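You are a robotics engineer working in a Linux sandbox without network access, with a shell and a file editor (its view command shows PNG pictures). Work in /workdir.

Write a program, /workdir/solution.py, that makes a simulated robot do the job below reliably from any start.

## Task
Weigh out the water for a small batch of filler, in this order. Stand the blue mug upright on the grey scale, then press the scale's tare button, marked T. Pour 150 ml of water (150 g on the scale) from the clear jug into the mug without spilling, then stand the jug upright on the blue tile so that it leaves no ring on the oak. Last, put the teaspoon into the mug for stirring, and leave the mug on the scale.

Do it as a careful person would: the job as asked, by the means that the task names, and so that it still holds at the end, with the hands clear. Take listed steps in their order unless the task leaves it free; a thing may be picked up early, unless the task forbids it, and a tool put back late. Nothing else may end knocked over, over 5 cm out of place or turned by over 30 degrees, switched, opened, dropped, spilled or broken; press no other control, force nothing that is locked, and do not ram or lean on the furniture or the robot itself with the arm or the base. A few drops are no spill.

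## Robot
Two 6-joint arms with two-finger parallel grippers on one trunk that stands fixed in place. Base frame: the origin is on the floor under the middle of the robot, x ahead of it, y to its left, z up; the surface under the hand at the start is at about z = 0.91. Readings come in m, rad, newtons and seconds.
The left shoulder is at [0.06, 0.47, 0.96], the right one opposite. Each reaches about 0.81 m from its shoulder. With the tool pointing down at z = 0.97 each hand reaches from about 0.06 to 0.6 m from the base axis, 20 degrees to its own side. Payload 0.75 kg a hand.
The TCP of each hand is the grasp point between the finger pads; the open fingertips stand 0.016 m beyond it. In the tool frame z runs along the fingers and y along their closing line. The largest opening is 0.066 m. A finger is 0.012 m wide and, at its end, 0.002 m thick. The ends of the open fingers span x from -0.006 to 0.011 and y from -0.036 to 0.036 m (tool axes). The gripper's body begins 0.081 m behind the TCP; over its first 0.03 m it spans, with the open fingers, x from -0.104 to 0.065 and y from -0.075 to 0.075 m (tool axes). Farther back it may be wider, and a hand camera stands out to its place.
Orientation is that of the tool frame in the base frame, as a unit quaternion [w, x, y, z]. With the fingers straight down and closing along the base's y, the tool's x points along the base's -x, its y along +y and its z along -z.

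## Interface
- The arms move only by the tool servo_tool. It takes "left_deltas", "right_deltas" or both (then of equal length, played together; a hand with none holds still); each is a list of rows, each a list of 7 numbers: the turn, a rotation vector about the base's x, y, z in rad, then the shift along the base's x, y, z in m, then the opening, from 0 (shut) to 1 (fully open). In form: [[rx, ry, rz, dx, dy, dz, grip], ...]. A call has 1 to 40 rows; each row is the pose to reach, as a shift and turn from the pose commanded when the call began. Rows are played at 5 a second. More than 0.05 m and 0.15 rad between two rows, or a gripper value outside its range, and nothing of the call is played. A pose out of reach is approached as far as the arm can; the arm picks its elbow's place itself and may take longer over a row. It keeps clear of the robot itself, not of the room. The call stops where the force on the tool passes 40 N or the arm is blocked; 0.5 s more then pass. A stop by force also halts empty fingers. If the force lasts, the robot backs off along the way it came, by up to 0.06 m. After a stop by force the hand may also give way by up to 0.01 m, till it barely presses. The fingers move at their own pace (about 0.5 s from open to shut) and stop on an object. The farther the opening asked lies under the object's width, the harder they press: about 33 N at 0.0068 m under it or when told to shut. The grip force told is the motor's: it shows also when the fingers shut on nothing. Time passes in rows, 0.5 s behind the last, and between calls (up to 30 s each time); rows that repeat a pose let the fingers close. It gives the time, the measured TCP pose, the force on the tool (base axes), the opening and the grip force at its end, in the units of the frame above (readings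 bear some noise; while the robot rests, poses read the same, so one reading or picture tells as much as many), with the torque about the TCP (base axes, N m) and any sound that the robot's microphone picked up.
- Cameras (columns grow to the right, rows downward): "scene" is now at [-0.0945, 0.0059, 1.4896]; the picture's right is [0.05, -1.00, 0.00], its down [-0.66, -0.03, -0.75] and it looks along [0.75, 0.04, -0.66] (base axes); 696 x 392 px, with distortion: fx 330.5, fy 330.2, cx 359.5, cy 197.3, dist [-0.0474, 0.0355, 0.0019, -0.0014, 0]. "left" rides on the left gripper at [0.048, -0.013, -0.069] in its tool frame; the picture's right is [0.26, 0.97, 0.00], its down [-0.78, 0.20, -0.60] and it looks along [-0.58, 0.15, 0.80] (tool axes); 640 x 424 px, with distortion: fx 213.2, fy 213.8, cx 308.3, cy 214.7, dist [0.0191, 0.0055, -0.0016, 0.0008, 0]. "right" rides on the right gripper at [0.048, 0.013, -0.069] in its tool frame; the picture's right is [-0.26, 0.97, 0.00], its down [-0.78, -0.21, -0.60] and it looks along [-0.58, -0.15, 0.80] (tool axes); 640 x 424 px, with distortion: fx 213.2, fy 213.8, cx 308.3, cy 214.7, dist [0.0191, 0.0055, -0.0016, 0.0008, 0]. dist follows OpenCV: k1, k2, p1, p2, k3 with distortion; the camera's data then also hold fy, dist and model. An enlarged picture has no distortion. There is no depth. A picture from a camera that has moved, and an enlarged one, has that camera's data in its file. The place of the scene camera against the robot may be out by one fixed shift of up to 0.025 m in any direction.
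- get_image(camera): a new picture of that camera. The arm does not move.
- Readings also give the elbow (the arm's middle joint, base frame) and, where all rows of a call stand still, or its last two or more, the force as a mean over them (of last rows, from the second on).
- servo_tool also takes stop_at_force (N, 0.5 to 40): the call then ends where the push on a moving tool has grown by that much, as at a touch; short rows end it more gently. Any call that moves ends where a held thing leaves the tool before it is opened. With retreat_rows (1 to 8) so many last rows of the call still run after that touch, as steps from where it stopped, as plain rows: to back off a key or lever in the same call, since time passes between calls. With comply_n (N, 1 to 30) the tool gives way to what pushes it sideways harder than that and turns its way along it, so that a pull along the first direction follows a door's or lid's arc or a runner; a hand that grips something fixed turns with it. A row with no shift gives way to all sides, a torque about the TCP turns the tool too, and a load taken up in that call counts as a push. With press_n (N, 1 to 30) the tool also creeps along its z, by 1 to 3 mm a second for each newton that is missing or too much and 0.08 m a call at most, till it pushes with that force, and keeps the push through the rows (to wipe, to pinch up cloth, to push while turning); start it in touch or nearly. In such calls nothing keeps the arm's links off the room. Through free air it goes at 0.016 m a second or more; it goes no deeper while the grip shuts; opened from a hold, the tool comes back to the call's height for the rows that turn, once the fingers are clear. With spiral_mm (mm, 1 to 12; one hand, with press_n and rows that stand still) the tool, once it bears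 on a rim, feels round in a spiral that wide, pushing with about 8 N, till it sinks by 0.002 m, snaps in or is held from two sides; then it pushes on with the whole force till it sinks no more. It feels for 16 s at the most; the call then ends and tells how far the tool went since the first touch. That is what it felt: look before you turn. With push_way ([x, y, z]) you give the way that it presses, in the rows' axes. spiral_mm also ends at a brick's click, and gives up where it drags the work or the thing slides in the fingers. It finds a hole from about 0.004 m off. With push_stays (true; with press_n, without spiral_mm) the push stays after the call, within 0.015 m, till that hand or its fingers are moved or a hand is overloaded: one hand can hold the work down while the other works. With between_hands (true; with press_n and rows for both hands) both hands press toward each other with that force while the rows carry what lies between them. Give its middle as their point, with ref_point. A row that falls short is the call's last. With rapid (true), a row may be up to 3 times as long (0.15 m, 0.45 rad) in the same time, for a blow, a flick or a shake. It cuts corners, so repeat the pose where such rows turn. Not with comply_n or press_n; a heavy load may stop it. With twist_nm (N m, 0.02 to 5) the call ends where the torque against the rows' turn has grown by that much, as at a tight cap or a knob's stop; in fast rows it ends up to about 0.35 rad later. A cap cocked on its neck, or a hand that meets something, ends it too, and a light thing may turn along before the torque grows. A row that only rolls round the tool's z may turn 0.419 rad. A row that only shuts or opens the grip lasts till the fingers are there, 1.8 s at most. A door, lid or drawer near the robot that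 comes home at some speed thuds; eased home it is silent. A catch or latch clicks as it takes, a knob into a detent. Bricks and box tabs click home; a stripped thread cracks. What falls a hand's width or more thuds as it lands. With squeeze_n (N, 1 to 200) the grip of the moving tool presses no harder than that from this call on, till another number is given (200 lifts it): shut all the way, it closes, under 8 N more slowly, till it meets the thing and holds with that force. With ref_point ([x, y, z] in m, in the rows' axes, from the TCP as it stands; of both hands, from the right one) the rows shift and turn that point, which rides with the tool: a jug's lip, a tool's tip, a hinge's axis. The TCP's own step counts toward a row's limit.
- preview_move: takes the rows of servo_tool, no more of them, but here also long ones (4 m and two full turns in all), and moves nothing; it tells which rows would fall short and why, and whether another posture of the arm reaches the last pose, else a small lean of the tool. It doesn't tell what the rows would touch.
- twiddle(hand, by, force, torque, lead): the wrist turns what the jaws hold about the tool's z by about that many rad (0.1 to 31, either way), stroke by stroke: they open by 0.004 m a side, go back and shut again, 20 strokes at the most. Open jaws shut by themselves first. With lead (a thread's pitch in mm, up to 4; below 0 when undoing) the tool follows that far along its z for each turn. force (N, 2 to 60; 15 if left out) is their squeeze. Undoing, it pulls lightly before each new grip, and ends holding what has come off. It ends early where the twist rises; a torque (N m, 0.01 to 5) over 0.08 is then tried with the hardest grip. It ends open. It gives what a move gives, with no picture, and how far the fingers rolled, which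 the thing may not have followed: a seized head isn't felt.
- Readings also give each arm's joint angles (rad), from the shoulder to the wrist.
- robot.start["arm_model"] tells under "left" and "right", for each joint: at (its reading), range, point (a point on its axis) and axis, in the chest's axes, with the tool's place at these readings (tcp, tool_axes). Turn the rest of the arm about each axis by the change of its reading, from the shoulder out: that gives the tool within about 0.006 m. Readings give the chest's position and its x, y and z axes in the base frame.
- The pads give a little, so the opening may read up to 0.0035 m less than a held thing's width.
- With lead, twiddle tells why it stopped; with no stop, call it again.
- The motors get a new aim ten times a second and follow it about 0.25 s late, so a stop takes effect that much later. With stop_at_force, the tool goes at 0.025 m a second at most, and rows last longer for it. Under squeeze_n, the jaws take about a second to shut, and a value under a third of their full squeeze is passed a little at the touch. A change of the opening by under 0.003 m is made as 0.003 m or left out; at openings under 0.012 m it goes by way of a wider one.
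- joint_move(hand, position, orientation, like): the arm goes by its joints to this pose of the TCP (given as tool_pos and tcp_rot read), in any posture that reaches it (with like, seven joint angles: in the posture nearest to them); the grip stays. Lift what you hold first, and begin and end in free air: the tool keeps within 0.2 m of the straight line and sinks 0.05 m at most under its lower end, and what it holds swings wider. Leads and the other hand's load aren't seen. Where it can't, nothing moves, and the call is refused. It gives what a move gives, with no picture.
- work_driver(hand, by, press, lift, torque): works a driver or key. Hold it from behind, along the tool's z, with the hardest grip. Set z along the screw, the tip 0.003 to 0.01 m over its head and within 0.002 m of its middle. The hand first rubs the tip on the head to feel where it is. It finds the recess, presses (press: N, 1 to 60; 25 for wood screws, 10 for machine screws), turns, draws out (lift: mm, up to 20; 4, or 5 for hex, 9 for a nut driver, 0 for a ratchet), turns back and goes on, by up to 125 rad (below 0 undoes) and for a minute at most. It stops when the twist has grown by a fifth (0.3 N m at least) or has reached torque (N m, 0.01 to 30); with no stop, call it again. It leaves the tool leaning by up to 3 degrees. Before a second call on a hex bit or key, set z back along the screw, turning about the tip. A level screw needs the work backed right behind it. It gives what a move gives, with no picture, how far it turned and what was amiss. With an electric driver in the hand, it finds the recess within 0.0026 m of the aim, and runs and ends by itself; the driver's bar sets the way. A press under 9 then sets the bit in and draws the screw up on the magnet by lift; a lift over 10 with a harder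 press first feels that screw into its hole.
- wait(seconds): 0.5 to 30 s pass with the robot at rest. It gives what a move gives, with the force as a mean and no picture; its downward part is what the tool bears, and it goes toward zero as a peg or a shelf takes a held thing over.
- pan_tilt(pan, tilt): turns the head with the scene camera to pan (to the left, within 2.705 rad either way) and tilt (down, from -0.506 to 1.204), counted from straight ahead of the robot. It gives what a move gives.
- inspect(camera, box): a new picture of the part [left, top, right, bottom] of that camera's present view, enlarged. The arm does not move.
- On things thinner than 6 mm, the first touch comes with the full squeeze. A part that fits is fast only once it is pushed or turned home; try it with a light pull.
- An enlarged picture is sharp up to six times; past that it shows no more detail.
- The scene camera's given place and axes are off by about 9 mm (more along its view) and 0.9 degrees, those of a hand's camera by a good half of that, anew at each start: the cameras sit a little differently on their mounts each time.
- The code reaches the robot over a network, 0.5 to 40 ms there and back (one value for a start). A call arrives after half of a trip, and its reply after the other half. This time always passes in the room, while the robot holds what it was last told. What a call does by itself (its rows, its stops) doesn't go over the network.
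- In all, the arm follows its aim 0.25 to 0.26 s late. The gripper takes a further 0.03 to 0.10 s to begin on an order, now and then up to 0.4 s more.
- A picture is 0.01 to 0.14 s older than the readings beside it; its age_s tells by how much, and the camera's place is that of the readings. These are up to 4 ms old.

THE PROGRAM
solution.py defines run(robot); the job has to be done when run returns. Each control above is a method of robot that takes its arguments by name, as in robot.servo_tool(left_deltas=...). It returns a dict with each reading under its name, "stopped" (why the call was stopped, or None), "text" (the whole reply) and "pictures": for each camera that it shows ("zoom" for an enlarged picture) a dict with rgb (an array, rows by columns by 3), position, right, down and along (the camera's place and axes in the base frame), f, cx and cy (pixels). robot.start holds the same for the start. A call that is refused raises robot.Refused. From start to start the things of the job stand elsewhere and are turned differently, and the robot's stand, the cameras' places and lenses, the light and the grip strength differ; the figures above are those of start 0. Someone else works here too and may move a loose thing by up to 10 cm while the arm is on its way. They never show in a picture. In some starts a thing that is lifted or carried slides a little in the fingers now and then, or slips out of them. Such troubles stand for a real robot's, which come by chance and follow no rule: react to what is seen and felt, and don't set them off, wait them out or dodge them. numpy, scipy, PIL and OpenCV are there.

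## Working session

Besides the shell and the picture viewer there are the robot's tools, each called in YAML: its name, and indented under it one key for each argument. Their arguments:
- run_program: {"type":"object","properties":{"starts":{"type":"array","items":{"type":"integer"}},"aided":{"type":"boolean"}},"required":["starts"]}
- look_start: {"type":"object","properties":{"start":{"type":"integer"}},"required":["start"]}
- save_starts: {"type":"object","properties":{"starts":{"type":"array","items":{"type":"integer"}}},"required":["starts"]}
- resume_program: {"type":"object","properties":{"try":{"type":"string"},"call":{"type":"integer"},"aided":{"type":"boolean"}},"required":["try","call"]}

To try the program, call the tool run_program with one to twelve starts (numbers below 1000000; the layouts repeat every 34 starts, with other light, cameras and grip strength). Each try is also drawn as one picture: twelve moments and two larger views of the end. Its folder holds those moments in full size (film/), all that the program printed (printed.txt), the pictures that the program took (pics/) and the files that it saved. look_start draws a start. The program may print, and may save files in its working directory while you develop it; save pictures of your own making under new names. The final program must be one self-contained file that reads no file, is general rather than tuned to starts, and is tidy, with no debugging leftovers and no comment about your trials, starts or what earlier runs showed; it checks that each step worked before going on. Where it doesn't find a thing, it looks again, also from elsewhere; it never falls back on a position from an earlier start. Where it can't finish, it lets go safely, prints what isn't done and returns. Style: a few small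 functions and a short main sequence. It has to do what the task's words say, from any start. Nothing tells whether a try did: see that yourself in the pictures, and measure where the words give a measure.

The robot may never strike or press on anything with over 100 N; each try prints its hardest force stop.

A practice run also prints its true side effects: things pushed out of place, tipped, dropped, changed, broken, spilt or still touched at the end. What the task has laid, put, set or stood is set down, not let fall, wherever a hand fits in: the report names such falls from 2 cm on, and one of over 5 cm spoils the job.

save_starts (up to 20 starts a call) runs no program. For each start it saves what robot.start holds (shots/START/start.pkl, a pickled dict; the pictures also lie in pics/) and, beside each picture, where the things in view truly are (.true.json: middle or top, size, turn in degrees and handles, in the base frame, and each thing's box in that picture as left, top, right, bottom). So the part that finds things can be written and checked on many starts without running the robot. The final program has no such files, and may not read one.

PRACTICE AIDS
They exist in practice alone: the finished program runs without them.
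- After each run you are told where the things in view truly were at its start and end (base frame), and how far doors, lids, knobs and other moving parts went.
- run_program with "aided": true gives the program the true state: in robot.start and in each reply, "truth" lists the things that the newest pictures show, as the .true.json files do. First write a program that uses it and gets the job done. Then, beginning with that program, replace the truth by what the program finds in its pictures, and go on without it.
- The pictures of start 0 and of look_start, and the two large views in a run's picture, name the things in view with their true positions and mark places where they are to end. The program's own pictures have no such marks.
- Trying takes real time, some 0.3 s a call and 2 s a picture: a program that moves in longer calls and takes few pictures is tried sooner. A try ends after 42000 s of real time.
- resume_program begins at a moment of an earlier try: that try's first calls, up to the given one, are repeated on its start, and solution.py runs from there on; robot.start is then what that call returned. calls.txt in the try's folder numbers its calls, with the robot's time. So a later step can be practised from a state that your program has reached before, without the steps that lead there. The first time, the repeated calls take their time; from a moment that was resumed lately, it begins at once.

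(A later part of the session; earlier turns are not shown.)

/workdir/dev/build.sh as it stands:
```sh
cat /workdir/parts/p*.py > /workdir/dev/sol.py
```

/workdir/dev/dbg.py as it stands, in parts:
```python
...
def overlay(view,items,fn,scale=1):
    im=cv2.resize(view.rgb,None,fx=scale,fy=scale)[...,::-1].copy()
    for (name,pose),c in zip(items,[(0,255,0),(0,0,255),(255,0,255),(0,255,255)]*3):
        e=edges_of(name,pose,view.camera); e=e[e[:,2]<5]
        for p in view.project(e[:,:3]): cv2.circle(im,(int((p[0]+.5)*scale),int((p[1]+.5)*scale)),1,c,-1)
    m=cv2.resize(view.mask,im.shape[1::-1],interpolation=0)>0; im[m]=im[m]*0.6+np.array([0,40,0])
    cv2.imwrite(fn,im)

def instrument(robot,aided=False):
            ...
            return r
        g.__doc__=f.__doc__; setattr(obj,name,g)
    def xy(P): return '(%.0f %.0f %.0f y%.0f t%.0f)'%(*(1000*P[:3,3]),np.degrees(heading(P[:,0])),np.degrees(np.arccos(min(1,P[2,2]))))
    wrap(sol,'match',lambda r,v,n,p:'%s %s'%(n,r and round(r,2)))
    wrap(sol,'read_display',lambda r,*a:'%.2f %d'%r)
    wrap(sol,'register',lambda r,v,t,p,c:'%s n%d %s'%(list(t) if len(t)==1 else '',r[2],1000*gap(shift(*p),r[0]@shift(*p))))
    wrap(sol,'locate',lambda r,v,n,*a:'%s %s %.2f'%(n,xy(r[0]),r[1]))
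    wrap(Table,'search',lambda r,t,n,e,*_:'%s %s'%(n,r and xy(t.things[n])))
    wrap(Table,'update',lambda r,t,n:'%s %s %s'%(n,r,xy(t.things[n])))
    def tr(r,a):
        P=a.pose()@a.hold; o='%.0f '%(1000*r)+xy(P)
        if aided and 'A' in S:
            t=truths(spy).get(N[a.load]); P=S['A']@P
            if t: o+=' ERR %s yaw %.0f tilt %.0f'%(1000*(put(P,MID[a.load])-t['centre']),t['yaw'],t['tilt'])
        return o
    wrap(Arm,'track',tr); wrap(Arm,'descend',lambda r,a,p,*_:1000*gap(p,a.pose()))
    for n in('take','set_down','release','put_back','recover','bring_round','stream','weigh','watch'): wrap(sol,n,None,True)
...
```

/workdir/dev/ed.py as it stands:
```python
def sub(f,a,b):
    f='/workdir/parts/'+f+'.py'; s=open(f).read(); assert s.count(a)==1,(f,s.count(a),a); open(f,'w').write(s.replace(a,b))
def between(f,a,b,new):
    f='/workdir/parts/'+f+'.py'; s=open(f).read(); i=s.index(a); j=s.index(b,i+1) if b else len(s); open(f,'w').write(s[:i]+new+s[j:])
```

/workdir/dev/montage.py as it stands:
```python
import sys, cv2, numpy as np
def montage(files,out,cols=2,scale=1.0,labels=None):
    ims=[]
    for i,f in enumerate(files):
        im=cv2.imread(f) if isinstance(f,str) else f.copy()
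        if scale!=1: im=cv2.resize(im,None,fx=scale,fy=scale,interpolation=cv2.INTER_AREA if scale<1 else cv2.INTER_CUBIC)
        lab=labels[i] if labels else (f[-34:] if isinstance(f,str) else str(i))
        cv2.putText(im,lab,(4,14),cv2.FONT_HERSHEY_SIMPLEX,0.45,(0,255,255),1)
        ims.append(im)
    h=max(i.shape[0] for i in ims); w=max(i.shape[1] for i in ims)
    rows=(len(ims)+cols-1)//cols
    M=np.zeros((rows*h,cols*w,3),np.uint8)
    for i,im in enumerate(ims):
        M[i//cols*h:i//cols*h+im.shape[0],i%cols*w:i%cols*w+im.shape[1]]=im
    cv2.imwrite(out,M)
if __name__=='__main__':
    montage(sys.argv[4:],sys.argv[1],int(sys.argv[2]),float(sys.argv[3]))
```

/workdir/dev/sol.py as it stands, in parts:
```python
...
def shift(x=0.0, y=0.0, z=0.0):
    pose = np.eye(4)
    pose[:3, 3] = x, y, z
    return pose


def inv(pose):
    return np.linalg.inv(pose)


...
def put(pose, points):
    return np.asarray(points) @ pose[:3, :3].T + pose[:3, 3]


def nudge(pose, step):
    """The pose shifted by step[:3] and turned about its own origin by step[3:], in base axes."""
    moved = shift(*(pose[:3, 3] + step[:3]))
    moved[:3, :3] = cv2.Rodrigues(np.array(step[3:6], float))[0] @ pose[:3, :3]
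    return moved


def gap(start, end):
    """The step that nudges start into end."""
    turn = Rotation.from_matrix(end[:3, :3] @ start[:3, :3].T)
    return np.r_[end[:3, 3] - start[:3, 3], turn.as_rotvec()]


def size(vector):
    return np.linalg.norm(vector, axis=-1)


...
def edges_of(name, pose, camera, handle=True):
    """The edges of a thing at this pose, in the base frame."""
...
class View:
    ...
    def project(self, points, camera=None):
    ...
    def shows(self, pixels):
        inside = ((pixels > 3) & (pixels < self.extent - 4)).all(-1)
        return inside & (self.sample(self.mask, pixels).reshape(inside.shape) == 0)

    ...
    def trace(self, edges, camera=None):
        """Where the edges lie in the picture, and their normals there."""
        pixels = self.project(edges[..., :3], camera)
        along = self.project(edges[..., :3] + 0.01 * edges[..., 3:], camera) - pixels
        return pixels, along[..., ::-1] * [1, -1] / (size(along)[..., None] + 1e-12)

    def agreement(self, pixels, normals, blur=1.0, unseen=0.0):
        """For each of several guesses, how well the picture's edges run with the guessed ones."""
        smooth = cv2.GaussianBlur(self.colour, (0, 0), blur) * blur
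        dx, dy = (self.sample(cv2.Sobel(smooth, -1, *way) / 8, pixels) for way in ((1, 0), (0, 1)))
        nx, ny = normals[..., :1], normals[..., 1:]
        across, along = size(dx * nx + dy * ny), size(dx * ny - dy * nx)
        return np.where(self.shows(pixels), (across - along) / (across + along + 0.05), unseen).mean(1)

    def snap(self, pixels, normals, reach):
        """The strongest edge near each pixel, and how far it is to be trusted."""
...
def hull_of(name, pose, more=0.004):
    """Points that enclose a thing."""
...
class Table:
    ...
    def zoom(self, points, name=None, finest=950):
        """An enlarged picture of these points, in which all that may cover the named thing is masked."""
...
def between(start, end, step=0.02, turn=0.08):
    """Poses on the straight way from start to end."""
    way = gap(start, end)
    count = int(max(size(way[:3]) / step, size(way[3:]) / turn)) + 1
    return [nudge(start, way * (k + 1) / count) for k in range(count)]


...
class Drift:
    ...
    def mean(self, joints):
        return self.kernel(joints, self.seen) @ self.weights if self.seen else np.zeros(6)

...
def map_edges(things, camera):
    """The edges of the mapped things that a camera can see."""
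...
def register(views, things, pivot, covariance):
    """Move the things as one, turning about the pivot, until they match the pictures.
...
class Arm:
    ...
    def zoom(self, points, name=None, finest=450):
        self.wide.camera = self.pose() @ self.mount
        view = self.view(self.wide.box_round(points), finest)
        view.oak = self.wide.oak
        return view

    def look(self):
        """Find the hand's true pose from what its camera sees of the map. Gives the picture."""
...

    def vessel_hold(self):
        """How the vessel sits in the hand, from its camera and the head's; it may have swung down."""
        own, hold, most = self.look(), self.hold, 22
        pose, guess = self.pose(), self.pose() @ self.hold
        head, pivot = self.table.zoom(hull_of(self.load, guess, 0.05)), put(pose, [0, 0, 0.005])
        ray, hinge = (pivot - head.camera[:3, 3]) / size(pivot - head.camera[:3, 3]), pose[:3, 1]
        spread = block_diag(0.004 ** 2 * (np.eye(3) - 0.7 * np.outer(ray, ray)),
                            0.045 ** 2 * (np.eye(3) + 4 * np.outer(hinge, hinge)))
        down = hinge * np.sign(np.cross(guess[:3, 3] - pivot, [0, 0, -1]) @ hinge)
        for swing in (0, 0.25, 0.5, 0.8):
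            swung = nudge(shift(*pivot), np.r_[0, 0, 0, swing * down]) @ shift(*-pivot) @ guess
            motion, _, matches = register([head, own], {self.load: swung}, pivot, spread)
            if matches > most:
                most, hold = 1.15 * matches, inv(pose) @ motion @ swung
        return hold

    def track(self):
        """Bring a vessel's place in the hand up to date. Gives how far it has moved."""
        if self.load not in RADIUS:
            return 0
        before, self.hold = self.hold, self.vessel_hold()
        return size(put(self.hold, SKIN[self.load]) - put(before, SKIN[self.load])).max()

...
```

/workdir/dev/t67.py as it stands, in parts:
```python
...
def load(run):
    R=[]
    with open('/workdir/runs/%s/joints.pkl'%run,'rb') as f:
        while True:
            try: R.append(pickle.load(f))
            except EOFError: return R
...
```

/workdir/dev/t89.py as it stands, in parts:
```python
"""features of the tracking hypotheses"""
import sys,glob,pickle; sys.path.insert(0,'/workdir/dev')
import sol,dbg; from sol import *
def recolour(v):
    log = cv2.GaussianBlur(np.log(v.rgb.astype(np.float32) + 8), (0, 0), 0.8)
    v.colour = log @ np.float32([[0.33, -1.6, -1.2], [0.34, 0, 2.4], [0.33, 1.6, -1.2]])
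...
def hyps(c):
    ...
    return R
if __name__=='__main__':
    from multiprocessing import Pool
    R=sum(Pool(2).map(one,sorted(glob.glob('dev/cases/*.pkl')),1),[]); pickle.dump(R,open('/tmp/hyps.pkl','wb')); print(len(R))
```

```bash
cd /workdir && cat > dev/t90.py <<'EOF'
import sys,pickle; sys.path.insert(0,'/workdir/dev')
import sol,dbg; from sol import *
R=pickle.load(open('/tmp/hyps.pkl','rb'))
def tilt(P): return np.degrees(np.arccos(min(1,P[2,2])))
def err(c,P): return np.hypot(1000*size(put(P,dbg.MID[c['name']])-c['centre']),tilt(P)-c['tilt'])
def old(c):
    most,P=22,c['guess']
    for h in c['H']:
        if h['matches']>most: most,P=1.15*h['matches'],h['P']
    return P
def rule(lam,pen,shift_pen=0):
    def f(c):
        best,P=-1e9,c['guess']
        for h in c['H']:
            if h['matches']>22:
                n,v=np.sum(h['counts'],0); s=n-lam*(v-n)-pen*size(h['step'][3:])-shift_pen*size(h['step'][:3])
                if s>best: best,P=s,h['P']
        return P
    return f
def show(tag,f):
    e=np.array([err(c,f(c)) for c in R]); print('%-22s mean %.2f >8: %d >12: %d >20: %d max %.0f'%(tag,e.mean(),(e>8).sum(),(e>12).sum(),(e>20).sum(),e.max())); return e
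if __name__=='__main__':
    e=show('old',old); show('guess',lambda c:c['guess']); show('h0',lambda c:c['H'][0]['P'] if c['H'][0]['matches']>22 else c['guess'])
    show('oracle',lambda c:min((h['P'] for h in c['H']),key=lambda P:err(c,P)))
    for lam in(0,0.5,1):
        for pen in(0,30,60,100): 
            for sp in (0,1500): show('%s %s %s'%(lam,pen,sp),rule(lam,pen,sp))
    for c,x in zip(R,e):
        if x>10 or err(c,c['guess'])>20:
            print(c['run'],c['n'],c['name'],'true tilt',c['tilt'],'guess err %.0f'%err(c,c['guess']),'old %.0f'%x)
            for h in c['H']: print('     m%d'%h['matches'],h['counts'],'turn %.2f swing %.2f shift %.0f'%(size(h['step'][3:]),h['swing'],1000*size(h['step'][:3])),'tilt %.0f err %.0f'%(tilt(h['P']),err(c,h['P'])))
EOF
python dev/t90.py
```

```text
old                    mean 4.42 >8: 33 >12: 12 >20: 5 max 35
guess                  mean 6.03 >8: 66 >12: 27 >20: 8 max 43
h0                     mean 4.32 >8: 31 >12: 10 >20: 3 max 35
oracle                 mean 3.81 >8: 23 >12: 5 >20: 2 max 35
0 0 0                  mean 4.71 >8: 38 >12: 14 >20: 7 max 50
0 0 1500               mean 4.56 >8: 35 >12: 12 >20: 6 max 50
0 30 0                 mean 4.44 >8: 34 >12: 12 >20: 5 max 42
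0 30 1500              mean 4.36 >8: 33 >12: 10 >20: 3 max 42
0 60 0                 mean 4.39 >8: 33 >12: 11 >20: 4 max 42
0 60 1500              mean 4.35 >8: 33 >12: 10 >20: 4 max 42
0 100 0                mean 4.42 >8: 34 >12: 11 >20: 4 max 42
0 100 1500             mean 4.34 >8: 32 >12: 10 >20: 4 max 42
0.5 0 0                mean 4.46 >8: 36 >12: 12 >20: 5 max 35
0.5 0 1500             mean 4.52 >8: 35 >12: 12 >20: 5 max 50
0.5 30 0               mean 4.40 >8: 34 >12: 11 >20: 4 max 42
0.5 30 1500            mean 4.39 >8: 34 >12: 11 >20: 4 max 42
0.5 60 0               mean 4.41 >8: 35 >12: 11 >20: 4 max 42
0.5 60 1500            mean 4.40 >8: 34 >12: 10 >20: 4 max 42
0.5 100 0              mean 4.41 >8: 34 >12: 11 >20: 4 max 42
0.5 100 1500           mean 4.38 >8: 33 >12: 10 >20: 4 max 42
1 0 0                  mean 4.42 >8: 35 >12: 11 >20: 4 max 42
1 0 1500               mean 4.41 >8: 36 >12: 11 >20: 4 max 42
1 30 0                 mean 4.41 >8: 34 >12: 11 >20: 4 max 42
1 30 1500              mean 4.41 >8: 35 >12: 11 >20: 4 max 42
1 60 0                 mean 4.43 >8: 35 >12: 11 >20: 4 max 42
1 60 1500              mean 4.41 >8: 34 >12: 11 >20: 4 max 42
1 100 0                mean 4.43 >8: 34 >12: 11 >20: 4 max 42
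1 100 1500             mean 4.40 >8: 34 >12: 11 >20: 4 max 42
053_start106 269 jug true tilt 1 guess err 9 old 16
     m48 [(39, 65), (8, 29)] turn 0.04 swing -0.02 shift 4 tilt 1 err 14
     m64 [(51, 65), (14, 29)] turn 0.05 swing -0.04 shift 8 tilt 2 err 16
     m39 [(31, 63), (9, 30)] turn 0.10 swing 0.08 shift 3 tilt 6 err 12
     m34 [(26, 52), (10, 35)] turn 0.66 swing 0.66 shift 4 tilt 38 err 39
053_start37 52 mug true tilt 30 guess err 43 old 3
     m97 [(52, 83), (44, 54)] turn 0.51 swing 0.51 shift 16 tilt 28 err 3
     m95 [(54, 83), (46, 54)] turn 0.51 swing 0.51 shift 16 tilt 29 err 3
     m97 [(54, 83), (46, 53)] turn 0.52 swing 0.52 shift 16 tilt 29 err 3
     m100 [(54, 83), (46, 53)] turn 0.52 swing 0.52 shift 16 tilt 29 err 3
053_start69 55 mug true tilt 16 guess err 22 old 6
     m55 [(24, 44), (30, 39)] turn 0.29 swing 0.29 shift 3 tilt 17 err 6
     m58 [(18, 44), (40, 40)] turn 0.31 swing 0.31 shift 1 tilt 18 err 7
     m63 [(30, 45), (31, 39)] turn 0.30 swing 0.29 shift 4 tilt 17 err 5
     m60 [(29, 45), (31, 39)] turn 0.29 swing 0.29 shift 4 tilt 16 err 5
053_start69 108 mug true tilt 21 guess err 32 old 7
     m88 [(64, 93), (25, 46)] turn 0.38 swing 0.38 shift 11 tilt 21 err 7
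     m94 [(51, 93), (40, 47)] turn 0.39 swing 0.38 shift 14 tilt 21 err 4
     m92 [(50, 93), (40, 47)] turn 0.39 swing 0.38 shift 14 tilt 21 err 4
     m87 [(64, 93), (24, 46)] turn 0.39 swing 0.38 shift 11 tilt 21 err 7
053_start69 163 mug true tilt 12 guess err 22 old 4
     m99 [(58, 95), (42, 51)] turn 0.19 swing 0.19 shift 12 tilt 10 err 4
     m101 [(58, 95), (42, 51)] turn 0.19 swing 0.19 shift 12 tilt 10 err 4
     m108 [(66, 95), (42, 50)] turn 0.20 swing 0.20 shift 11 tilt 11 err 4
     m104 [(64, 95), (42, 51)] turn 0.20 swing 0.20 shift 11 tilt 11 err 4
055_start119 314 jug true tilt 2 guess err 11 old 11
     m41 [(23, 69), (19, 37)] turn 0.06 swing 0.03 shift 9 tilt 3 err 7
     m40 [(24, 69), (16, 37)] turn 0.07 swing 0.03 shift 9 tilt 3 err 7
     m57 [(38, 74), (16, 45)] turn 0.21 swing 0.21 shift 9 tilt 12 err 11
     m51 [(34, 70), (15, 50)] turn 0.94 swing 0.94 shift 6 tilt 54 err 53
055_start119 373 jug true tilt 3 guess err 8 old 10
     m59 [(43, 71), (15, 50)] turn 0.06 swing 0.01 shift 5 tilt 3 err 10
     m60 [(45, 71), (13, 47)] turn 0.06 swing 0.01 shift 4 tilt 3 err 9
     m48 [(30, 71), (16, 55)] turn 0.10 swing 0.10 shift 6 tilt 5 err 12
     m47 [(32, 76), (13, 52)] turn 0.70 swing 0.70 shift 9 tilt 39 err 38
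055_start119 379 jug true tilt 1 guess err 11 old 12
     m51 [(38, 73), (14, 56)] turn 0.05 swing -0.01 shift 3 tilt 1 err 12
     m52 [(38, 73), (14, 56)] turn 0.05 swing -0.01 shift 3 tilt 1 err 13
     m40 [(24, 69), (15, 50)] turn 0.04 swing 0.03 shift 4 tilt 2 err 9
     m48 [(34, 75), (14, 59)] turn 0.69 swing 0.69 shift 4 tilt 39 err 39
055_start121 149 jug true tilt 2 guess err 12 old 13
     m75 [(21, 70), (51, 72)] turn 0.02 swing -0.01 shift 1 tilt 1 err 13
     m76 [(21, 70), (52, 72)] turn 0.02 swing -0.01 shift 1 tilt 1 err 13
     m68 [(42, 72), (21, 86)] turn 0.11 swing 0.07 shift 7 tilt 5 err 10
     m0 [(3, 54), (25, 90)] turn 0.62 swing 0.61 shift 11 tilt 35 err 42
055_start121 175 jug true tilt 2 guess err 8 old 12
     m83 [(69, 81), (11, 21)] turn 0.04 swing -0.00 shift 6 tilt 2 err 12
     m75 [(62, 80), (11, 22)] turn 0.06 swing 0.01 shift 4 tilt 2 err 10
     m69 [(54, 80), (13, 21)] turn 0.10 swing 0.04 shift 5 tilt 3 err 10
     m47 [(32, 85), (11, 20)] turn 0.38 swing 0.37 shift 2 tilt 21 err 22
055_start140 214 jug true tilt 30 guess err 8 old 12
     m49 [(32, 64), (18, 46)] turn 0.08 swing 0.06 shift 8 tilt 31 err 12
     m51 [(33, 64), (14, 46)] turn 0.06 swing 0.06 shift 6 tilt 31 err 12
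     m54 [(34, 64), (15, 44)] turn 0.10 swing 0.09 shift 8 tilt 31 err 13
     m35 [(21, 65), (10, 46)] turn 1.02 swing 1.02 shift 6 tilt 60 err 40
055_start140 297 jug true tilt 2 guess err 11 old 12
     m30 [(14, 19), (15, 33)] turn 0.02 swing 0.01 shift 7 tilt 0 err 12
     m28 [(12, 19), (15, 34)] turn 0.06 swing 0.02 shift 6 tilt 1 err 13
     m25 [(7, 18), (17, 46)] turn 0.41 swing 0.40 shift 9 tilt 23 err 25
     m25 [(9, 18), (17, 47)] turn 0.63 swing 0.62 shift 5 tilt 35 err 41
056_start149 70 mug true tilt 1 guess err 2 old 28
     m44 [(36, 52), (9, 22)] turn 0.02 swing 0.01 shift 2 tilt 1 err 1
     m43 [(36, 52), (8, 22)] turn 0.02 swing 0.01 shift 2 tilt 1 err 1
     m44 [(36, 52), (8, 22)] turn 0.02 swing 0.01 shift 2 tilt 1 err 1
     m72 [(33, 68), (30, 46)] turn 0.50 swing 0.48 shift 14 tilt 28 err 28
056_start149 84 mug true tilt 29 guess err 29 old 23
     m82 [(34, 72), (38, 53)] turn 0.15 swing 0.12 shift 7 tilt 8 err 23
     m63 [(25, 70), (33, 51)] turn 0.11 swing 0.11 shift 5 tilt 7 err 24
     m56 [(26, 76), (26, 34)] turn 0.37 swing 0.36 shift 4 tilt 22 err 20
     m48 [(35, 84), (15, 30)] turn 0.53 swing 0.51 shift 7 tilt 30 err 19
056_start149 89 mug true tilt 29 guess err 23 old 25
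     m54 [(31, 79), (18, 44)] turn 0.11 swing 0.10 shift 2 tilt 14 err 19
     m58 [(27, 76), (24, 39)] turn 0.22 swing 0.19 shift 3 tilt 19 err 20
     m66 [(35, 77), (25, 53)] turn 0.09 swing 0.03 shift 10 tilt 10 err 25
     m45 [(25, 90), (12, 27)] turn 0.86 swing 0.83 shift 4 tilt 56 err 45
056_start149 93 mug true tilt 28 guess err 25 old 22
     m65 [(31, 81), (27, 48)] turn 0.07 swing 0.06 shift 3 tilt 13 err 22
     m57 [(39, 76), (20, 39)] turn 0.21 swing 0.19 shift 5 tilt 20 err 27
     m48 [(25, 83), (21, 46)] turn 0.09 swing 0.09 shift 7 tilt 14 err 29
     m65 [(35, 87), (17, 25)] turn 0.84 swing 0.82 shift 13 tilt 56 err 54
056_start149 107 mug true tilt 41 guess err 43 old 35
     m77 [(31, 93), (36, 53)] turn 0.18 swing -0.11 shift 5 tilt 8 err 35
     m72 [(34, 100), (32, 43)] turn 0.06 swing 0.05 shift 4 tilt 3 err 42
     m63 [(33, 100), (25, 41)] turn 0.10 swing 0.10 shift 4 tilt 5 err 41
     m44 [(31, 110), (16, 24)] turn 0.98 swing 0.98 shift 13 tilt 56 err 51
056_start155 273 jug true tilt 2 guess err 4 old 13
     m41 [(21, 69), (18, 40)] turn 0.09 swing 0.03 shift 10 tilt 2 err 5
     m43 [(22, 69), (17, 44)] turn 0.10 swing 0.09 shift 4 tilt 5 err 4
     m58 [(40, 71), (22, 55)] turn 0.24 swing 0.22 shift 1 tilt 13 err 13
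     m50 [(31, 73), (19, 55)] turn 0.86 swing 0.86 shift 3 tilt 49 err 48
```

```bash
cd /workdir && cat > dev/t91.py <<'EOF'
import sys,pickle; sys.path.insert(0,'/workdir/dev')
import sol,dbg; from sol import *
R=pickle.load(open('/tmp/hyps.pkl','rb')); files=[]
for a in sys.argv[1:]:
    run,n,*ks=a.split(':'); c=[c for c in pickle.load(open('dev/cases/%s.pkl'%run,'rb')) if c['n']==int(n)][0]
    H=[r for r in R if r['run']==run and r['n']==int(n)][0]['H']
    for i,v in enumerate(c['views']):
        fn='/tmp/o%d.png'%len(files); files.append(fn); dbg.overlay(v,[(c['name'],H[int(k)]['P']) for k in ks],fn,720/v.rgb.shape[1])
import os; os.system('python dev/montage.py /tmp/m.png 2 1 '+' '.join(files))
EOF
python dev/t91.py 056_start149:70:0:3 056_start155:273:0:2
```

```text
(no output)
```

View /tmp/m.png

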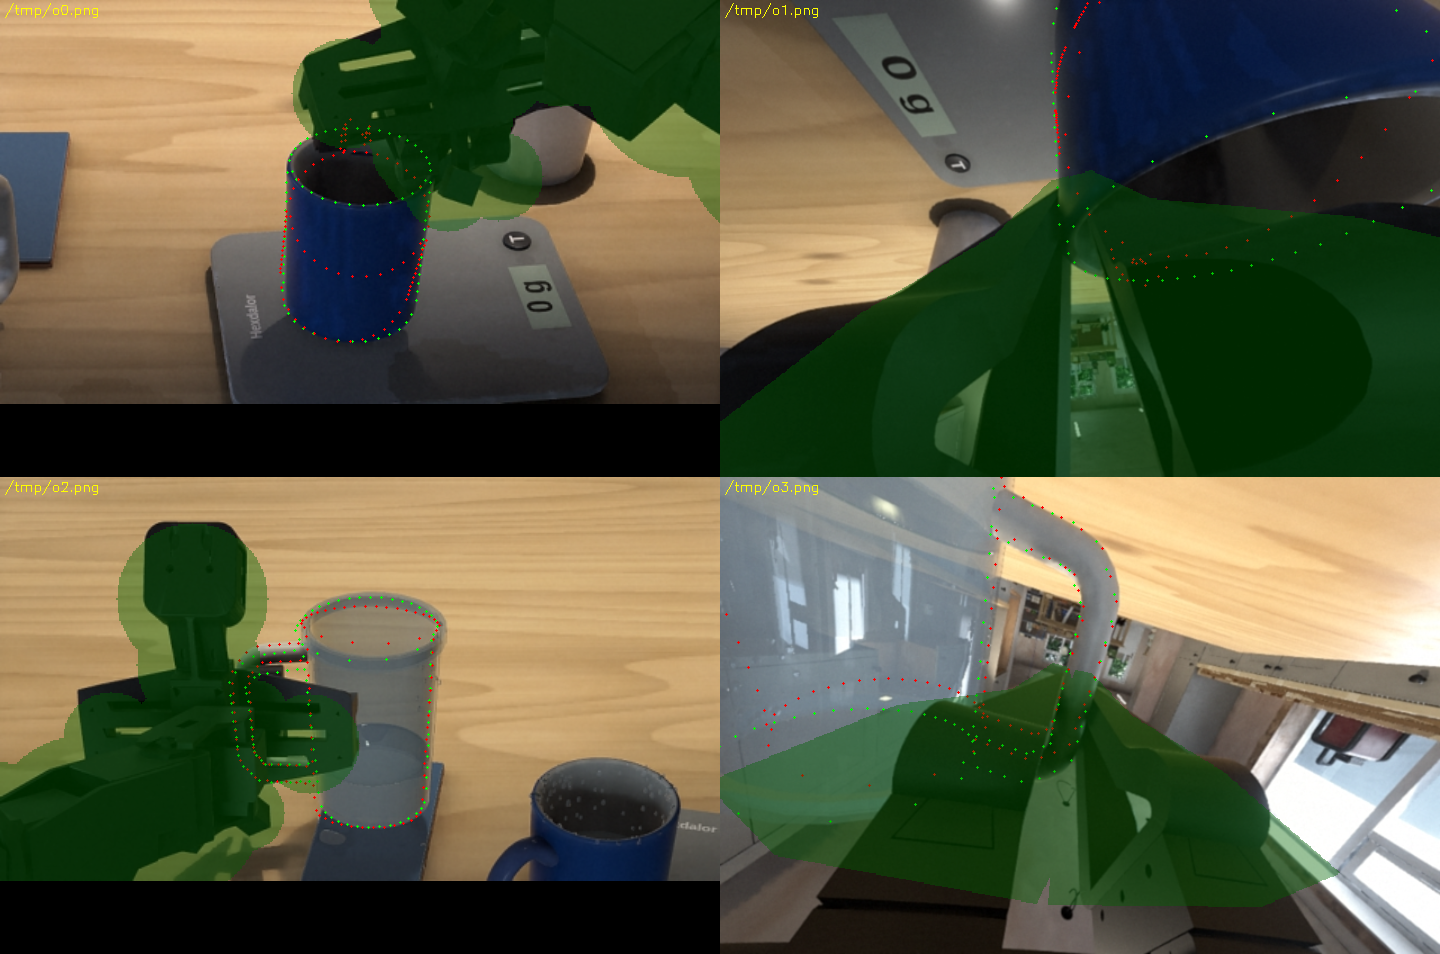

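```bash
cd /workdir && cat > dev/t92.py <<'EOF'
"""scores of the tracking hypotheses, real and with made-up swings"""
import sys,glob,pickle; sys.path.insert(0,'/workdir/dev')
import sol,dbg; from sol import *
from t89 import hyps,recolour
R={(c['run'],c['n']):c for c in pickle.load(open('/tmp/hyps.pkl','rb'))}
def points(v,name,P):
    e=map_edges({name:P},v.camera); px,nm=v.trace(e); found,trust=v.snap(px,nm,2)
    blur=v.focal[0]*0.0005/size(e[:,:3]-v.camera[:3,3]); miss=((px-found)*nm).sum(1)
    step=100*size(v.project(e[:,:3]+0.01*e[:,3:])-px); k=v.shows(px)
    ag=[v.agreement(px[:,None],nm[:,None],b) for b in(1.2,2,3)]
    return np.c_[(np.abs(miss)<np.hypot(.7,blur))&(trust>.5),step,*ag][k]
def one(f):
    out=[]
    for i,c in enumerate(pickle.load(open(f,'rb'))):
        for v in c['views']: recolour(v)
        r=R[c['run'],c['n']]; sets=[('real',r['guess'],r['H'])]
        if c['run']=='056_start149' and c['n']>70: continue
        if (c['name']=='mug' and i%2==0 or i%6==1) and c['run']!='056_start150':
            h=r['H'][0]; pivot=put(c['pose'],[0,0,.005]); s=0.45+0.15*(c['n']%4)
            g=nudge(shift(*pivot),np.r_[0,0,0,-s*h['down']])@shift(*-pivot)@h['P']; sets.append(('swung',g,hyps(dict(c,guess=g))))
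        for kind,g,H in sets:
            for h in H: h['pts']=[points(v,c['name'],h['P']) for v in c['views']]
            out.append(dict(r,kind=kind,guess=g,H=H))
    return out
if __name__=='__main__':
    from multiprocessing import Pool
    Q=sum(Pool(2).map(one,sorted(glob.glob('dev/cases/*.pkl')),1),[]); pickle.dump(Q,open('/tmp/hyps2.pkl','wb')); print(len(Q))
EOF
time OMP_NUM_THREADS=1 timeout 570 python dev/t92.py; cat > dev/t93.py <<'EOF'
import sys,pickle; sys.path.insert(0,'/workdir/dev')
import sol,dbg; from sol import *
from t90 import err,old,tilt
Q=pickle.load(open('/tmp/hyps2.pkl','rb'))
def rule(col,base,cap,pen):
    def f(c):
        best,P=-1e9,c['guess']
        for h in c['H']:
            if h['matches']>22:
                s=sum(((p[:,col]-base)*(np.minimum(p[:,1],cap)/cap if cap else 1)).sum() for p in h['pts'])-pen*size(h['step'][3:])
                if s>best: best,P=s,h['P']
        return P
    return f
def show(tag,f):
    o='%-22s'%tag
    for kind in('real','swung'):
        e=np.array([err(c,f(c)) for c in Q if c['kind']==kind]); o+=' | %s n%d mean %.2f >8: %d >12: %d >20: %d max %.0f'%(kind,len(e),e.mean(),(e>8).sum(),(e>12).sum(),(e>20).sum(),e.max())
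    print(o)
if __name__=='__main__':
    show('old',old); show('h0',lambda c:c['H'][0]['P'] if c['H'][0]['matches']>22 else c['guess']); show('oracle',lambda c:min((h['P'] for h in c['H']),key=lambda P:err(c,P)))
    for col,base in((0,0),(0,.5),(2,0),(3,0),(4,0),(3,.2)):
        for cap in(0,10,20):
            for pen in(0,15,30): show('%d %s cap%s pen%s'%(col,base,cap,pen),rule(col,base,cap,pen))
EOF
python dev/t93.py
```

```text
483
old                    | real n357 mean 4.18 >8: 29 >12: 8 >20: 1 max 28 | swung n126 mean 5.56 >8: 14 >12: 7 >20: 5 max 58
h0                     | real n357 mean 4.10 >8: 27 >12: 6 >20: 0 max 14 | swung n126 mean 21.57 >8: 69 >12: 57 >20: 49 max 68
oracle                 | real n357 mean 3.59 >8: 19 >12: 1 >20: 0 max 12 | swung n126 mean 3.57 >8: 4 >12: 0 >20: 0 max 11
0 0 cap0 pen0          | real n357 mean 4.46 >8: 33 >12: 10 >20: 3 max 50 | swung n126 mean 4.27 >8: 6 >12: 2 >20: 2 max 42
0 0 cap0 pen15         | real n357 mean 4.21 >8: 31 >12: 8 >20: 1 max 28 | swung n126 mean 5.09 >8: 9 >12: 5 >20: 4 max 58
0 0 cap0 pen30         | real n357 mean 4.18 >8: 29 >12: 8 >20: 1 max 28 | swung n126 mean 5.61 >8: 13 >12: 7 >20: 6 max 58
0 0 cap10 pen0         | real n357 mean 4.50 >8: 33 >12: 11 >20: 3 max 50 | swung n126 mean 4.26 >8: 6 >12: 2 >20: 2 max 42
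0 0 cap10 pen15        | real n357 mean 4.13 >8: 29 >12: 7 >20: 0 max 16 | swung n126 mean 4.49 >8: 9 >12: 3 >20: 2 max 42
0 0 cap10 pen30        | real n357 mean 4.13 >8: 28 >12: 7 >20: 0 max 16 | swung n126 mean 5.33 >8: 14 >12: 7 >20: 5 max 43
0 0 cap20 pen0         | real n357 mean 4.15 >8: 30 >12: 8 >20: 0 max 16 | swung n126 mean 3.86 >8: 7 >12: 0 >20: 0 max 11
0 0 cap20 pen15        | real n357 mean 4.11 >8: 28 >12: 7 >20: 0 max 16 | swung n126 mean 4.83 >8: 12 >12: 5 >20: 4 max 42
0 0 cap20 pen30        | real n357 mean 4.11 >8: 27 >12: 7 >20: 0 max 16 | swung n126 mean 11.46 >8: 31 >12: 26 >20: 22 max 68
0 0.5 cap0 pen0        | real n357 mean 4.14 >8: 30 >12: 7 >20: 0 max 16 | swung n126 mean 4.39 >8: 7 >12: 3 >20: 2 max 42
0 0.5 cap0 pen15       | real n357 mean 4.13 >8: 29 >12: 7 >20: 0 max 16 | swung n126 mean 4.39 >8: 7 >12: 3 >20: 2 max 42
0 0.5 cap0 pen30       | real n357 mean 4.15 >8: 30 >12: 7 >20: 0 max 16 | swung n126 mean 5.38 >8: 11 >12: 7 >20: 6 max 43
0 0.5 cap10 pen0       | real n357 mean 4.14 >8: 29 >12: 7 >20: 0 max 16 | swung n126 mean 4.18 >8: 8 >12: 2 >20: 1 max 33
0 0.5 cap10 pen15      | real n357 mean 4.13 >8: 28 >12: 7 >20: 0 max 16 | swung n126 mean 4.45 >8: 8 >12: 3 >20: 2 max 42
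0 0.5 cap10 pen30      | real n357 mean 4.15 >8: 29 >12: 7 >20: 0 max 16 | swung n126 mean 7.17 >8: 18 >12: 13 >20: 10 max 65
0 0.5 cap20 pen0       | real n357 mean 4.09 >8: 29 >12: 7 >20: 0 max 16 | swung n126 mean 3.94 >8: 7 >12: 1 >20: 0 max 20
0 0.5 cap20 pen15      | real n357 mean 4.08 >8: 28 >12: 7 >20: 0 max 16 | swung n126 mean 6.64 >8: 15 >12: 10 >20: 8 max 65
0 0.5 cap20 pen30      | real n357 mean 4.11 >8: 29 >12: 7 >20: 0 max 16 | swung n126 mean 13.76 >8: 37 >12: 33 >20: 28 max 68
2 0 cap0 pen0          | real n357 mean 4.12 >8: 26 >12: 6 >20: 0 max 16 | swung n126 mean 3.90 >8: 4 >12: 0 >20: 0 max 11
2 0 cap0 pen15         | real n357 mean 4.06 >8: 26 >12: 5 >20: 0 max 16 | swung n126 mean 4.00 >8: 7 >12: 0 >20: 0 max 12
2 0 cap0 pen30         | real n357 mean 4.08 >8: 26 >12: 4 >20: 0 max 16 | swung n126 mean 5.87 >8: 14 >12: 9 >20: 6 max 62
2 0 cap10 pen0         | real n357 mean 4.12 >8: 28 >12: 5 >20: 0 max 16 | swung n126 mean 3.93 >8: 5 >12: 0 >20: 0 max 11
2 0 cap10 pen15        | real n357 mean 4.09 >8: 26 >12: 4 >20: 0 max 16 | swung n126 mean 4.40 >8: 8 >12: 3 >20: 1 max 35
2 0 cap10 pen30        | real n357 mean 4.08 >8: 27 >12: 4 >20: 0 max 16 | swung n126 mean 5.88 >8: 14 >12: 9 >20: 6 max 62
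2 0 cap20 pen0         | real n357 mean 4.13 >8: 29 >12: 5 >20: 0 max 16 | swung n126 mean 4.01 >8: 5 >12: 1 >20: 0 max 16
2 0 cap20 pen15        | real n357 mean 4.10 >8: 28 >12: 4 >20: 0 max 16 | swung n126 mean 4.43 >8: 9 >12: 3 >20: 1 max 35
2 0 cap20 pen30        | real n357 mean 4.08 >8: 27 >12: 3 >20: 0 max 16 | swung n126 mean 10.73 >8: 30 >12: 25 >20: 19 max 65
3 0 cap0 pen0          | real n357 mean 4.10 >8: 27 >12: 4 >20: 0 max 16 | swung n126 mean 3.96 >8: 5 >12: 0 >20: 0 max 12
3 0 cap0 pen15         | real n357 mean 4.10 >8: 27 >12: 4 >20: 0 max 16 | swung n126 mean 4.03 >8: 6 >12: 0 >20: 0 max 12
3 0 cap0 pen30         | real n357 mean 4.08 >8: 28 >12: 4 >20: 0 max 16 | swung n126 mean 5.57 >8: 11 >12: 6 >20: 5 max 62
3 0 cap10 pen0         | real n357 mean 4.12 >8: 25 >12: 4 >20: 0 max 16 | swung n126 mean 3.98 >8: 5 >12: 0 >20: 0 max 12
3 0 cap10 pen15        | real n357 mean 4.11 >8: 29 >12: 4 >20: 0 max 16 | swung n126 mean 3.99 >8: 6 >12: 0 >20: 0 max 12
3 0 cap10 pen30        | real n357 mean 4.09 >8: 29 >12: 4 >20: 0 max 16 | swung n126 mean 5.52 >8: 13 >12: 8 >20: 4 max 62
3 0 cap20 pen0         | real n357 mean 4.12 >8: 26 >12: 4 >20: 0 max 16 | swung n126 mean 3.99 >8: 6 >12: 0 >20: 0 max 12
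3 0 cap20 pen15        | real n357 mean 4.08 >8: 25 >12: 4 >20: 0 max 16 | swung n126 mean 4.43 >8: 9 >12: 3 >20: 1 max 35
3 0 cap20 pen30        | real n357 mean 4.06 >8: 27 >12: 3 >20: 0 max 16 | swung n126 mean 10.63 >8: 30 >12: 24 >20: 18 max 65
4 0 cap0 pen0          | real n357 mean 4.12 >8: 25 >12: 4 >20: 0 max 16 | swung n126 mean 3.96 >8: 5 >12: 0 >20: 0 max 12
4 0 cap0 pen15         | real n357 mean 4.08 >8: 26 >12: 3 >20: 0 max 16 | swung n126 mean 3.97 >8: 7 >12: 0 >20: 0 max 12
4 0 cap0 pen30         | real n357 mean 4.07 >8: 25 >12: 3 >20: 0 max 16 | swung n126 mean 6.06 >8: 13 >12: 7 >20: 6 max 62
4 0 cap10 pen0         | real n357 mean 4.14 >8: 26 >12: 5 >20: 0 max 16 | swung n126 mean 3.92 >8: 4 >12: 0 >20: 0 max 11
4 0 cap10 pen15        | real n357 mean 4.10 >8: 25 >12: 5 >20: 0 max 16 | swung n126 mean 3.99 >8: 7 >12: 0 >20: 0 max 12
4 0 cap10 pen30        | real n357 mean 4.07 >8: 27 >12: 3 >20: 0 max 16 | swung n126 mean 5.45 >8: 12 >12: 7 >20: 4 max 62
4 0 cap20 pen0         | real n357 mean 4.10 >8: 25 >12: 5 >20: 0 max 16 | swung n126 mean 3.99 >8: 6 >12: 1 >20: 0 max 13
4 0 cap20 pen15        | real n357 mean 4.12 >8: 27 >12: 5 >20: 0 max 16 | swung n126 mean 4.30 >8: 8 >12: 2 >20: 1 max 35
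4 0 cap20 pen30        | real n357 mean 4.09 >8: 28 >12: 3 >20: 0 max 16 | swung n126 mean 11.14 >8: 30 >12: 25 >20: 19 max 68
3 0.2 cap0 pen0        | real n357 mean 4.07 >8: 25 >12: 4 >20: 0 max 16 | swung n126 mean 4.02 >8: 5 >12: 0 >20: 0 max 12
3 0.2 cap0 pen15       | real n357 mean 4.05 >8: 27 >12: 4 >20: 0 max 16 | swung n126 mean 3.97 >8: 5 >12: 0 >20: 0 max 12
3 0.2 cap0 pen30       | real n357 mean 4.07 >8: 28 >12: 4 >20: 0 max 16 | swung n126 mean 5.35 >8: 11 >12: 6 >20: 4 max 62
3 0.2 cap10 pen0       | real n357 mean 4.08 >8: 26 >12: 4 >20: 0 max 16 | swung n126 mean 3.95 >8: 4 >12: 0 >20: 0 max 11
3 0.2 cap10 pen15      | real n357 mean 4.07 >8: 27 >12: 4 >20: 0 max 16 | swung n126 mean 4.19 >8: 7 >12: 2 >20: 0 max 20
3 0.2 cap10 pen30      | real n357 mean 4.08 >8: 29 >12: 3 >20: 0 max 16 | swung n126 mean 5.45 >8: 12 >12: 7 >20: 4 max 62
3 0.2 cap20 pen0       | real n357 mean 4.07 >8: 25 >12: 4 >20: 0 max 16 | swung n126 mean 4.00 >8: 6 >12: 0 >20: 0 max 12
3 0.2 cap20 pen15      | real n357 mean 4.07 >8: 27 >12: 4 >20: 0 max 16 | swung n126 mean 4.85 >8: 9 >12: 4 >20: 2 max 62
3 0.2 cap20 pen30      | real n357 mean 4.08 >8: 29 >12: 3 >20: 0 max 16 | swung n126 mean 11.63 >8: 30 >12: 27 >20: 21 max 68
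real	1m35.744s
user	2m58.505s
sys	0m7.106s
```

```bash
cd /workdir && python - <<'EOF'
import sys; sys.path.insert(0,'dev')
from ed import *
between('p5','    def vessel_hold(self):','    def track(self):','''    def vessel_hold(self):
        """How the vessel sits in the hand, from its camera and the head's; it may have swung down."""
        own, fits = self.look(), []
        pose, guess = self.pose(), self.pose() @ self.hold
        head, pivot = self.table.zoom(hull_of(self.load, guess, 0.05)), put(pose, [0, 0, 0.005])
        ray, hinge = (pivot - head.camera[:3, 3]) / size(pivot - head.camera[:3, 3]), pose[:3, 1]
        spread = block_diag(0.004 ** 2 * (np.eye(3) - 0.7 * np.outer(ray, ray)),
                            0.045 ** 2 * (np.eye(3) + 4 * np.outer(hinge, hinge)))
        down = hinge * np.sign(np.cross(guess[:3, 3] - pivot, [0, 0, -1]) @ hinge)
        for swing in (0, 0.25, 0.5, 0.8):
            swung = nudge(shift(*pivot), np.r_[0, 0, 0, swing * down]) @ shift(*-pivot) @ guess
            motion, _, matches = register([head, own], {self.load: swung}, pivot, spread)
            if matches > 22:
                fits.append(motion @ swung)

        def score(fit):
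            return sum(view.agreement(*view.trace(edges_of(self.load, fit, view.camera)[None]), 2.5)[0]
                       for view in (head, own)) - 0.1 * size(gap(guess, fit)[3:])

        return inv(pose) @ max(fits, key=score, default=guess)

''')
EOF
sh dev/build.sh; python dev/lint.py; cat > /tmp/chk.py <<'EOF'
import sys,pickle,glob; sys.path.insert(0,'/workdir/dev')
from sol import *; from t89 import recolour; from t90 import err
Q=pickle.load(open('/tmp/hyps2.pkl','rb')); E=dict(real=[],swung=[])
for f in sorted(glob.glob('dev/cases/*.pkl')):
    for c in pickle.load(open(f,'rb')):
        for v in c['views']: recolour(v)
        for q in Q:
            if (q['run'],q['n'])==(c['run'],c['n']):
                def score(fit): return sum(view.agreement(*view.trace(edges_of(c['name'], fit, view.camera)[None]), 2.5)[0] for view in c['views']) - 0.1 * size(gap(q['guess'], fit)[3:])
                E[q['kind']].append(err(q,max([h['P'] for h in q['H'] if h['matches']>22],key=score,default=q['guess'])))
for k,e in E.items(): e=np.array(e); print(k,len(e),e.mean(),(e>8).sum(),(e>12).sum(),e.max())
EOF
python /tmp/chk.py; L=runs/056_start145/log.txt; awk '/STEP put/{f=1} f' $L | grep -v "inspect\|get_image\|register\|-- match\|-- locate" | cut -c1-200 | sed -n 12,50p
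```

```text
unused ['_', '__init__']
undefined []
zoom unused locals {'name'}
1774 lines; longest 120 over 120: 0
real 357 4.105028967845099 26 4 16.452655764115296
swung 126 3.9861846667926515 6 0 11.993477532713047
404 servo_tool t413.9 l n1 p[345.3  47.1 961.6] F[-0.5  0.1 -8.9] w30.1
405 servo_tool t414.6 l n1 p[343.7  48.5 961.3] F[ 11.9 -19.3   1.5] w30.1
408 servo_tool t416.7 l n4 p[345.5  46.  942.5] F[ 1.7 -2.4  6.2] w30.1
409 servo_tool t417.5 l n1 p[348.2  45.5 940.9] F[-10.6  15.1  -3.3] w30.1
410 servo_tool t418.2 l n1 p[347.1  47.8 931.1] F[ 1.3 -4.   5.8] w30.1
411 servo_tool t418.9 l n1 p[347.7  46.9 928.3] F[ 1.6 -2.4  6.3] w30.1
412 servo_tool t419.7 l n1 p[347.9  46.8 926.9] F[ 4.1 -6.9 14.9] w30.4
413 servo_tool t420.4 l n1 p[347.9  46.9 926.9] F[ 2.3 -7.1 18.4] w30.4
   -- descend [ 0.1  1.6  1.  -6.9 -2.   2.5]
414 servo_tool t421.2 l n1 p[347.8  47.  926.9] F[ 0.2 -3.9  1. ] w30.1
417 servo_tool t422.9 l n1 p[348.4  47.6 927.2] F[ 0.9 -2.2 -1. ] w7.0
418 servo_tool t424.0 l n3 p[348.9  46.6 945.9] F[ 0.2 -0.6 -9.2] w7.0 H[36 -2  4] t3 f928
   -- track 0 (325 81 930 y146 t0) ERR [-1.2 -5.   0.6] yaw 147 tilt 3
420 servo_tool t427.0 l n22 p[ 376.4  -20.3 1008.9] F[-3.6  4.8 -1.8] w0.0 H[85 15 54] t13 f907 STOP stopped in row 9 (left hand): the held thing left the tool; the commanded pose is now the measured 
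   >> recover
   >> release
421 servo_tool t427.9 l n1 p[ 377.5  -23.4 1019.5] F[-4.9  5.8 -2.2] w30.1
422 servo_tool t430.2 l n9 p[ 379.5    0.8 1097. ] F[ 0.5 -1.2 -7.5] w30.1
423 servo_tool t437.6 l n34 p[ 295.5  497.  1199.5] F[5.  2.3 3.4] w30.1
424 servo_tool t438.9 r n3 p[ 291.2 -539.2 1189.4] F[ 2.5 -0.5  0.1] w34.3
   -- update scale True (562 112 910 y-158 t0)
   -- update tile True (693 356 910 y-3 t0)
   -- update cup True (736 67 910 y-175 t0)
   -- update mug True (570 96 928 y-115 t0)
   -- update jug True (694 355 918 y78 t0)
   -- update mug True (570 96 928 y-115 t0)
   >> weigh
   -- read_display 0.92 148
   -- search spoon (343 16 910 y134 t0)
   >> take spoon
436 servo_tool t450.5 r n40 p[ 345.7  -72.6 1015.9] F[-13.2 -15.3  -5.9] w30.4
437 servo_tool t451.2 r n1 p[ 346.4  -71.  1015.5] F[-7.7 -8.9 -2.9] w30.4
440 servo_tool t453.9 r n7 p[361.4 -30.1 967.7] F[-14.2 -19.4  -4.8] w30.4
441 servo_tool t454.6 r n1 p[360.8 -27.6 964. ] F[2.3 1.3 6.2] w30.4
442 servo_tool t455.4 r n1 p[359.1 -26.3 962.1] F[16.3 18.7  3.7] w30.4
443 servo_tool t456.2 r n1 p[359.7 -26.7 962.7] F[ 1.7  4.3 -4.3] w30.4
444 servo_tool t457.0 r n1 p[360.9 -27.6 964.7] F[15.6 20.5  0.7] w30.4
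447 servo_tool t459.0 r n4 p[359.  -25.9 946.6] F[2.4 2.2 5.1] w30.4
448 servo_tool t459.7 r n1 p[356.9 -24.5 943.2] F[ -8.5 -10.7  -0.3] w30.4
```

```bash
cd /workdir; sh dev/build.sh; wc -l dev/sol.py; python dev/lint.py; cat dev/test_full.py; cmp solution.py dev/test_full.py && echo stub; ls runs | tail -15
```

```text
1773 dev/sol.py
unused ['_', '__init__']
undefined []
zoom unused locals {'name'}
1774 lines; longest 120 over 120: 0
import sys; sys.path.insert(0,'/workdir/dev')
import dbg, sol
def run(robot): sol.run(dbg.instrument(robot,'truth' in robot.start))
stub
055_start142
055_start143
055_start144
056_start145
056_start146
056_start147
056_start148
056_start149
056_start150
056_start151
056_start152
056_start153
056_start154
056_start155
056_start170
```

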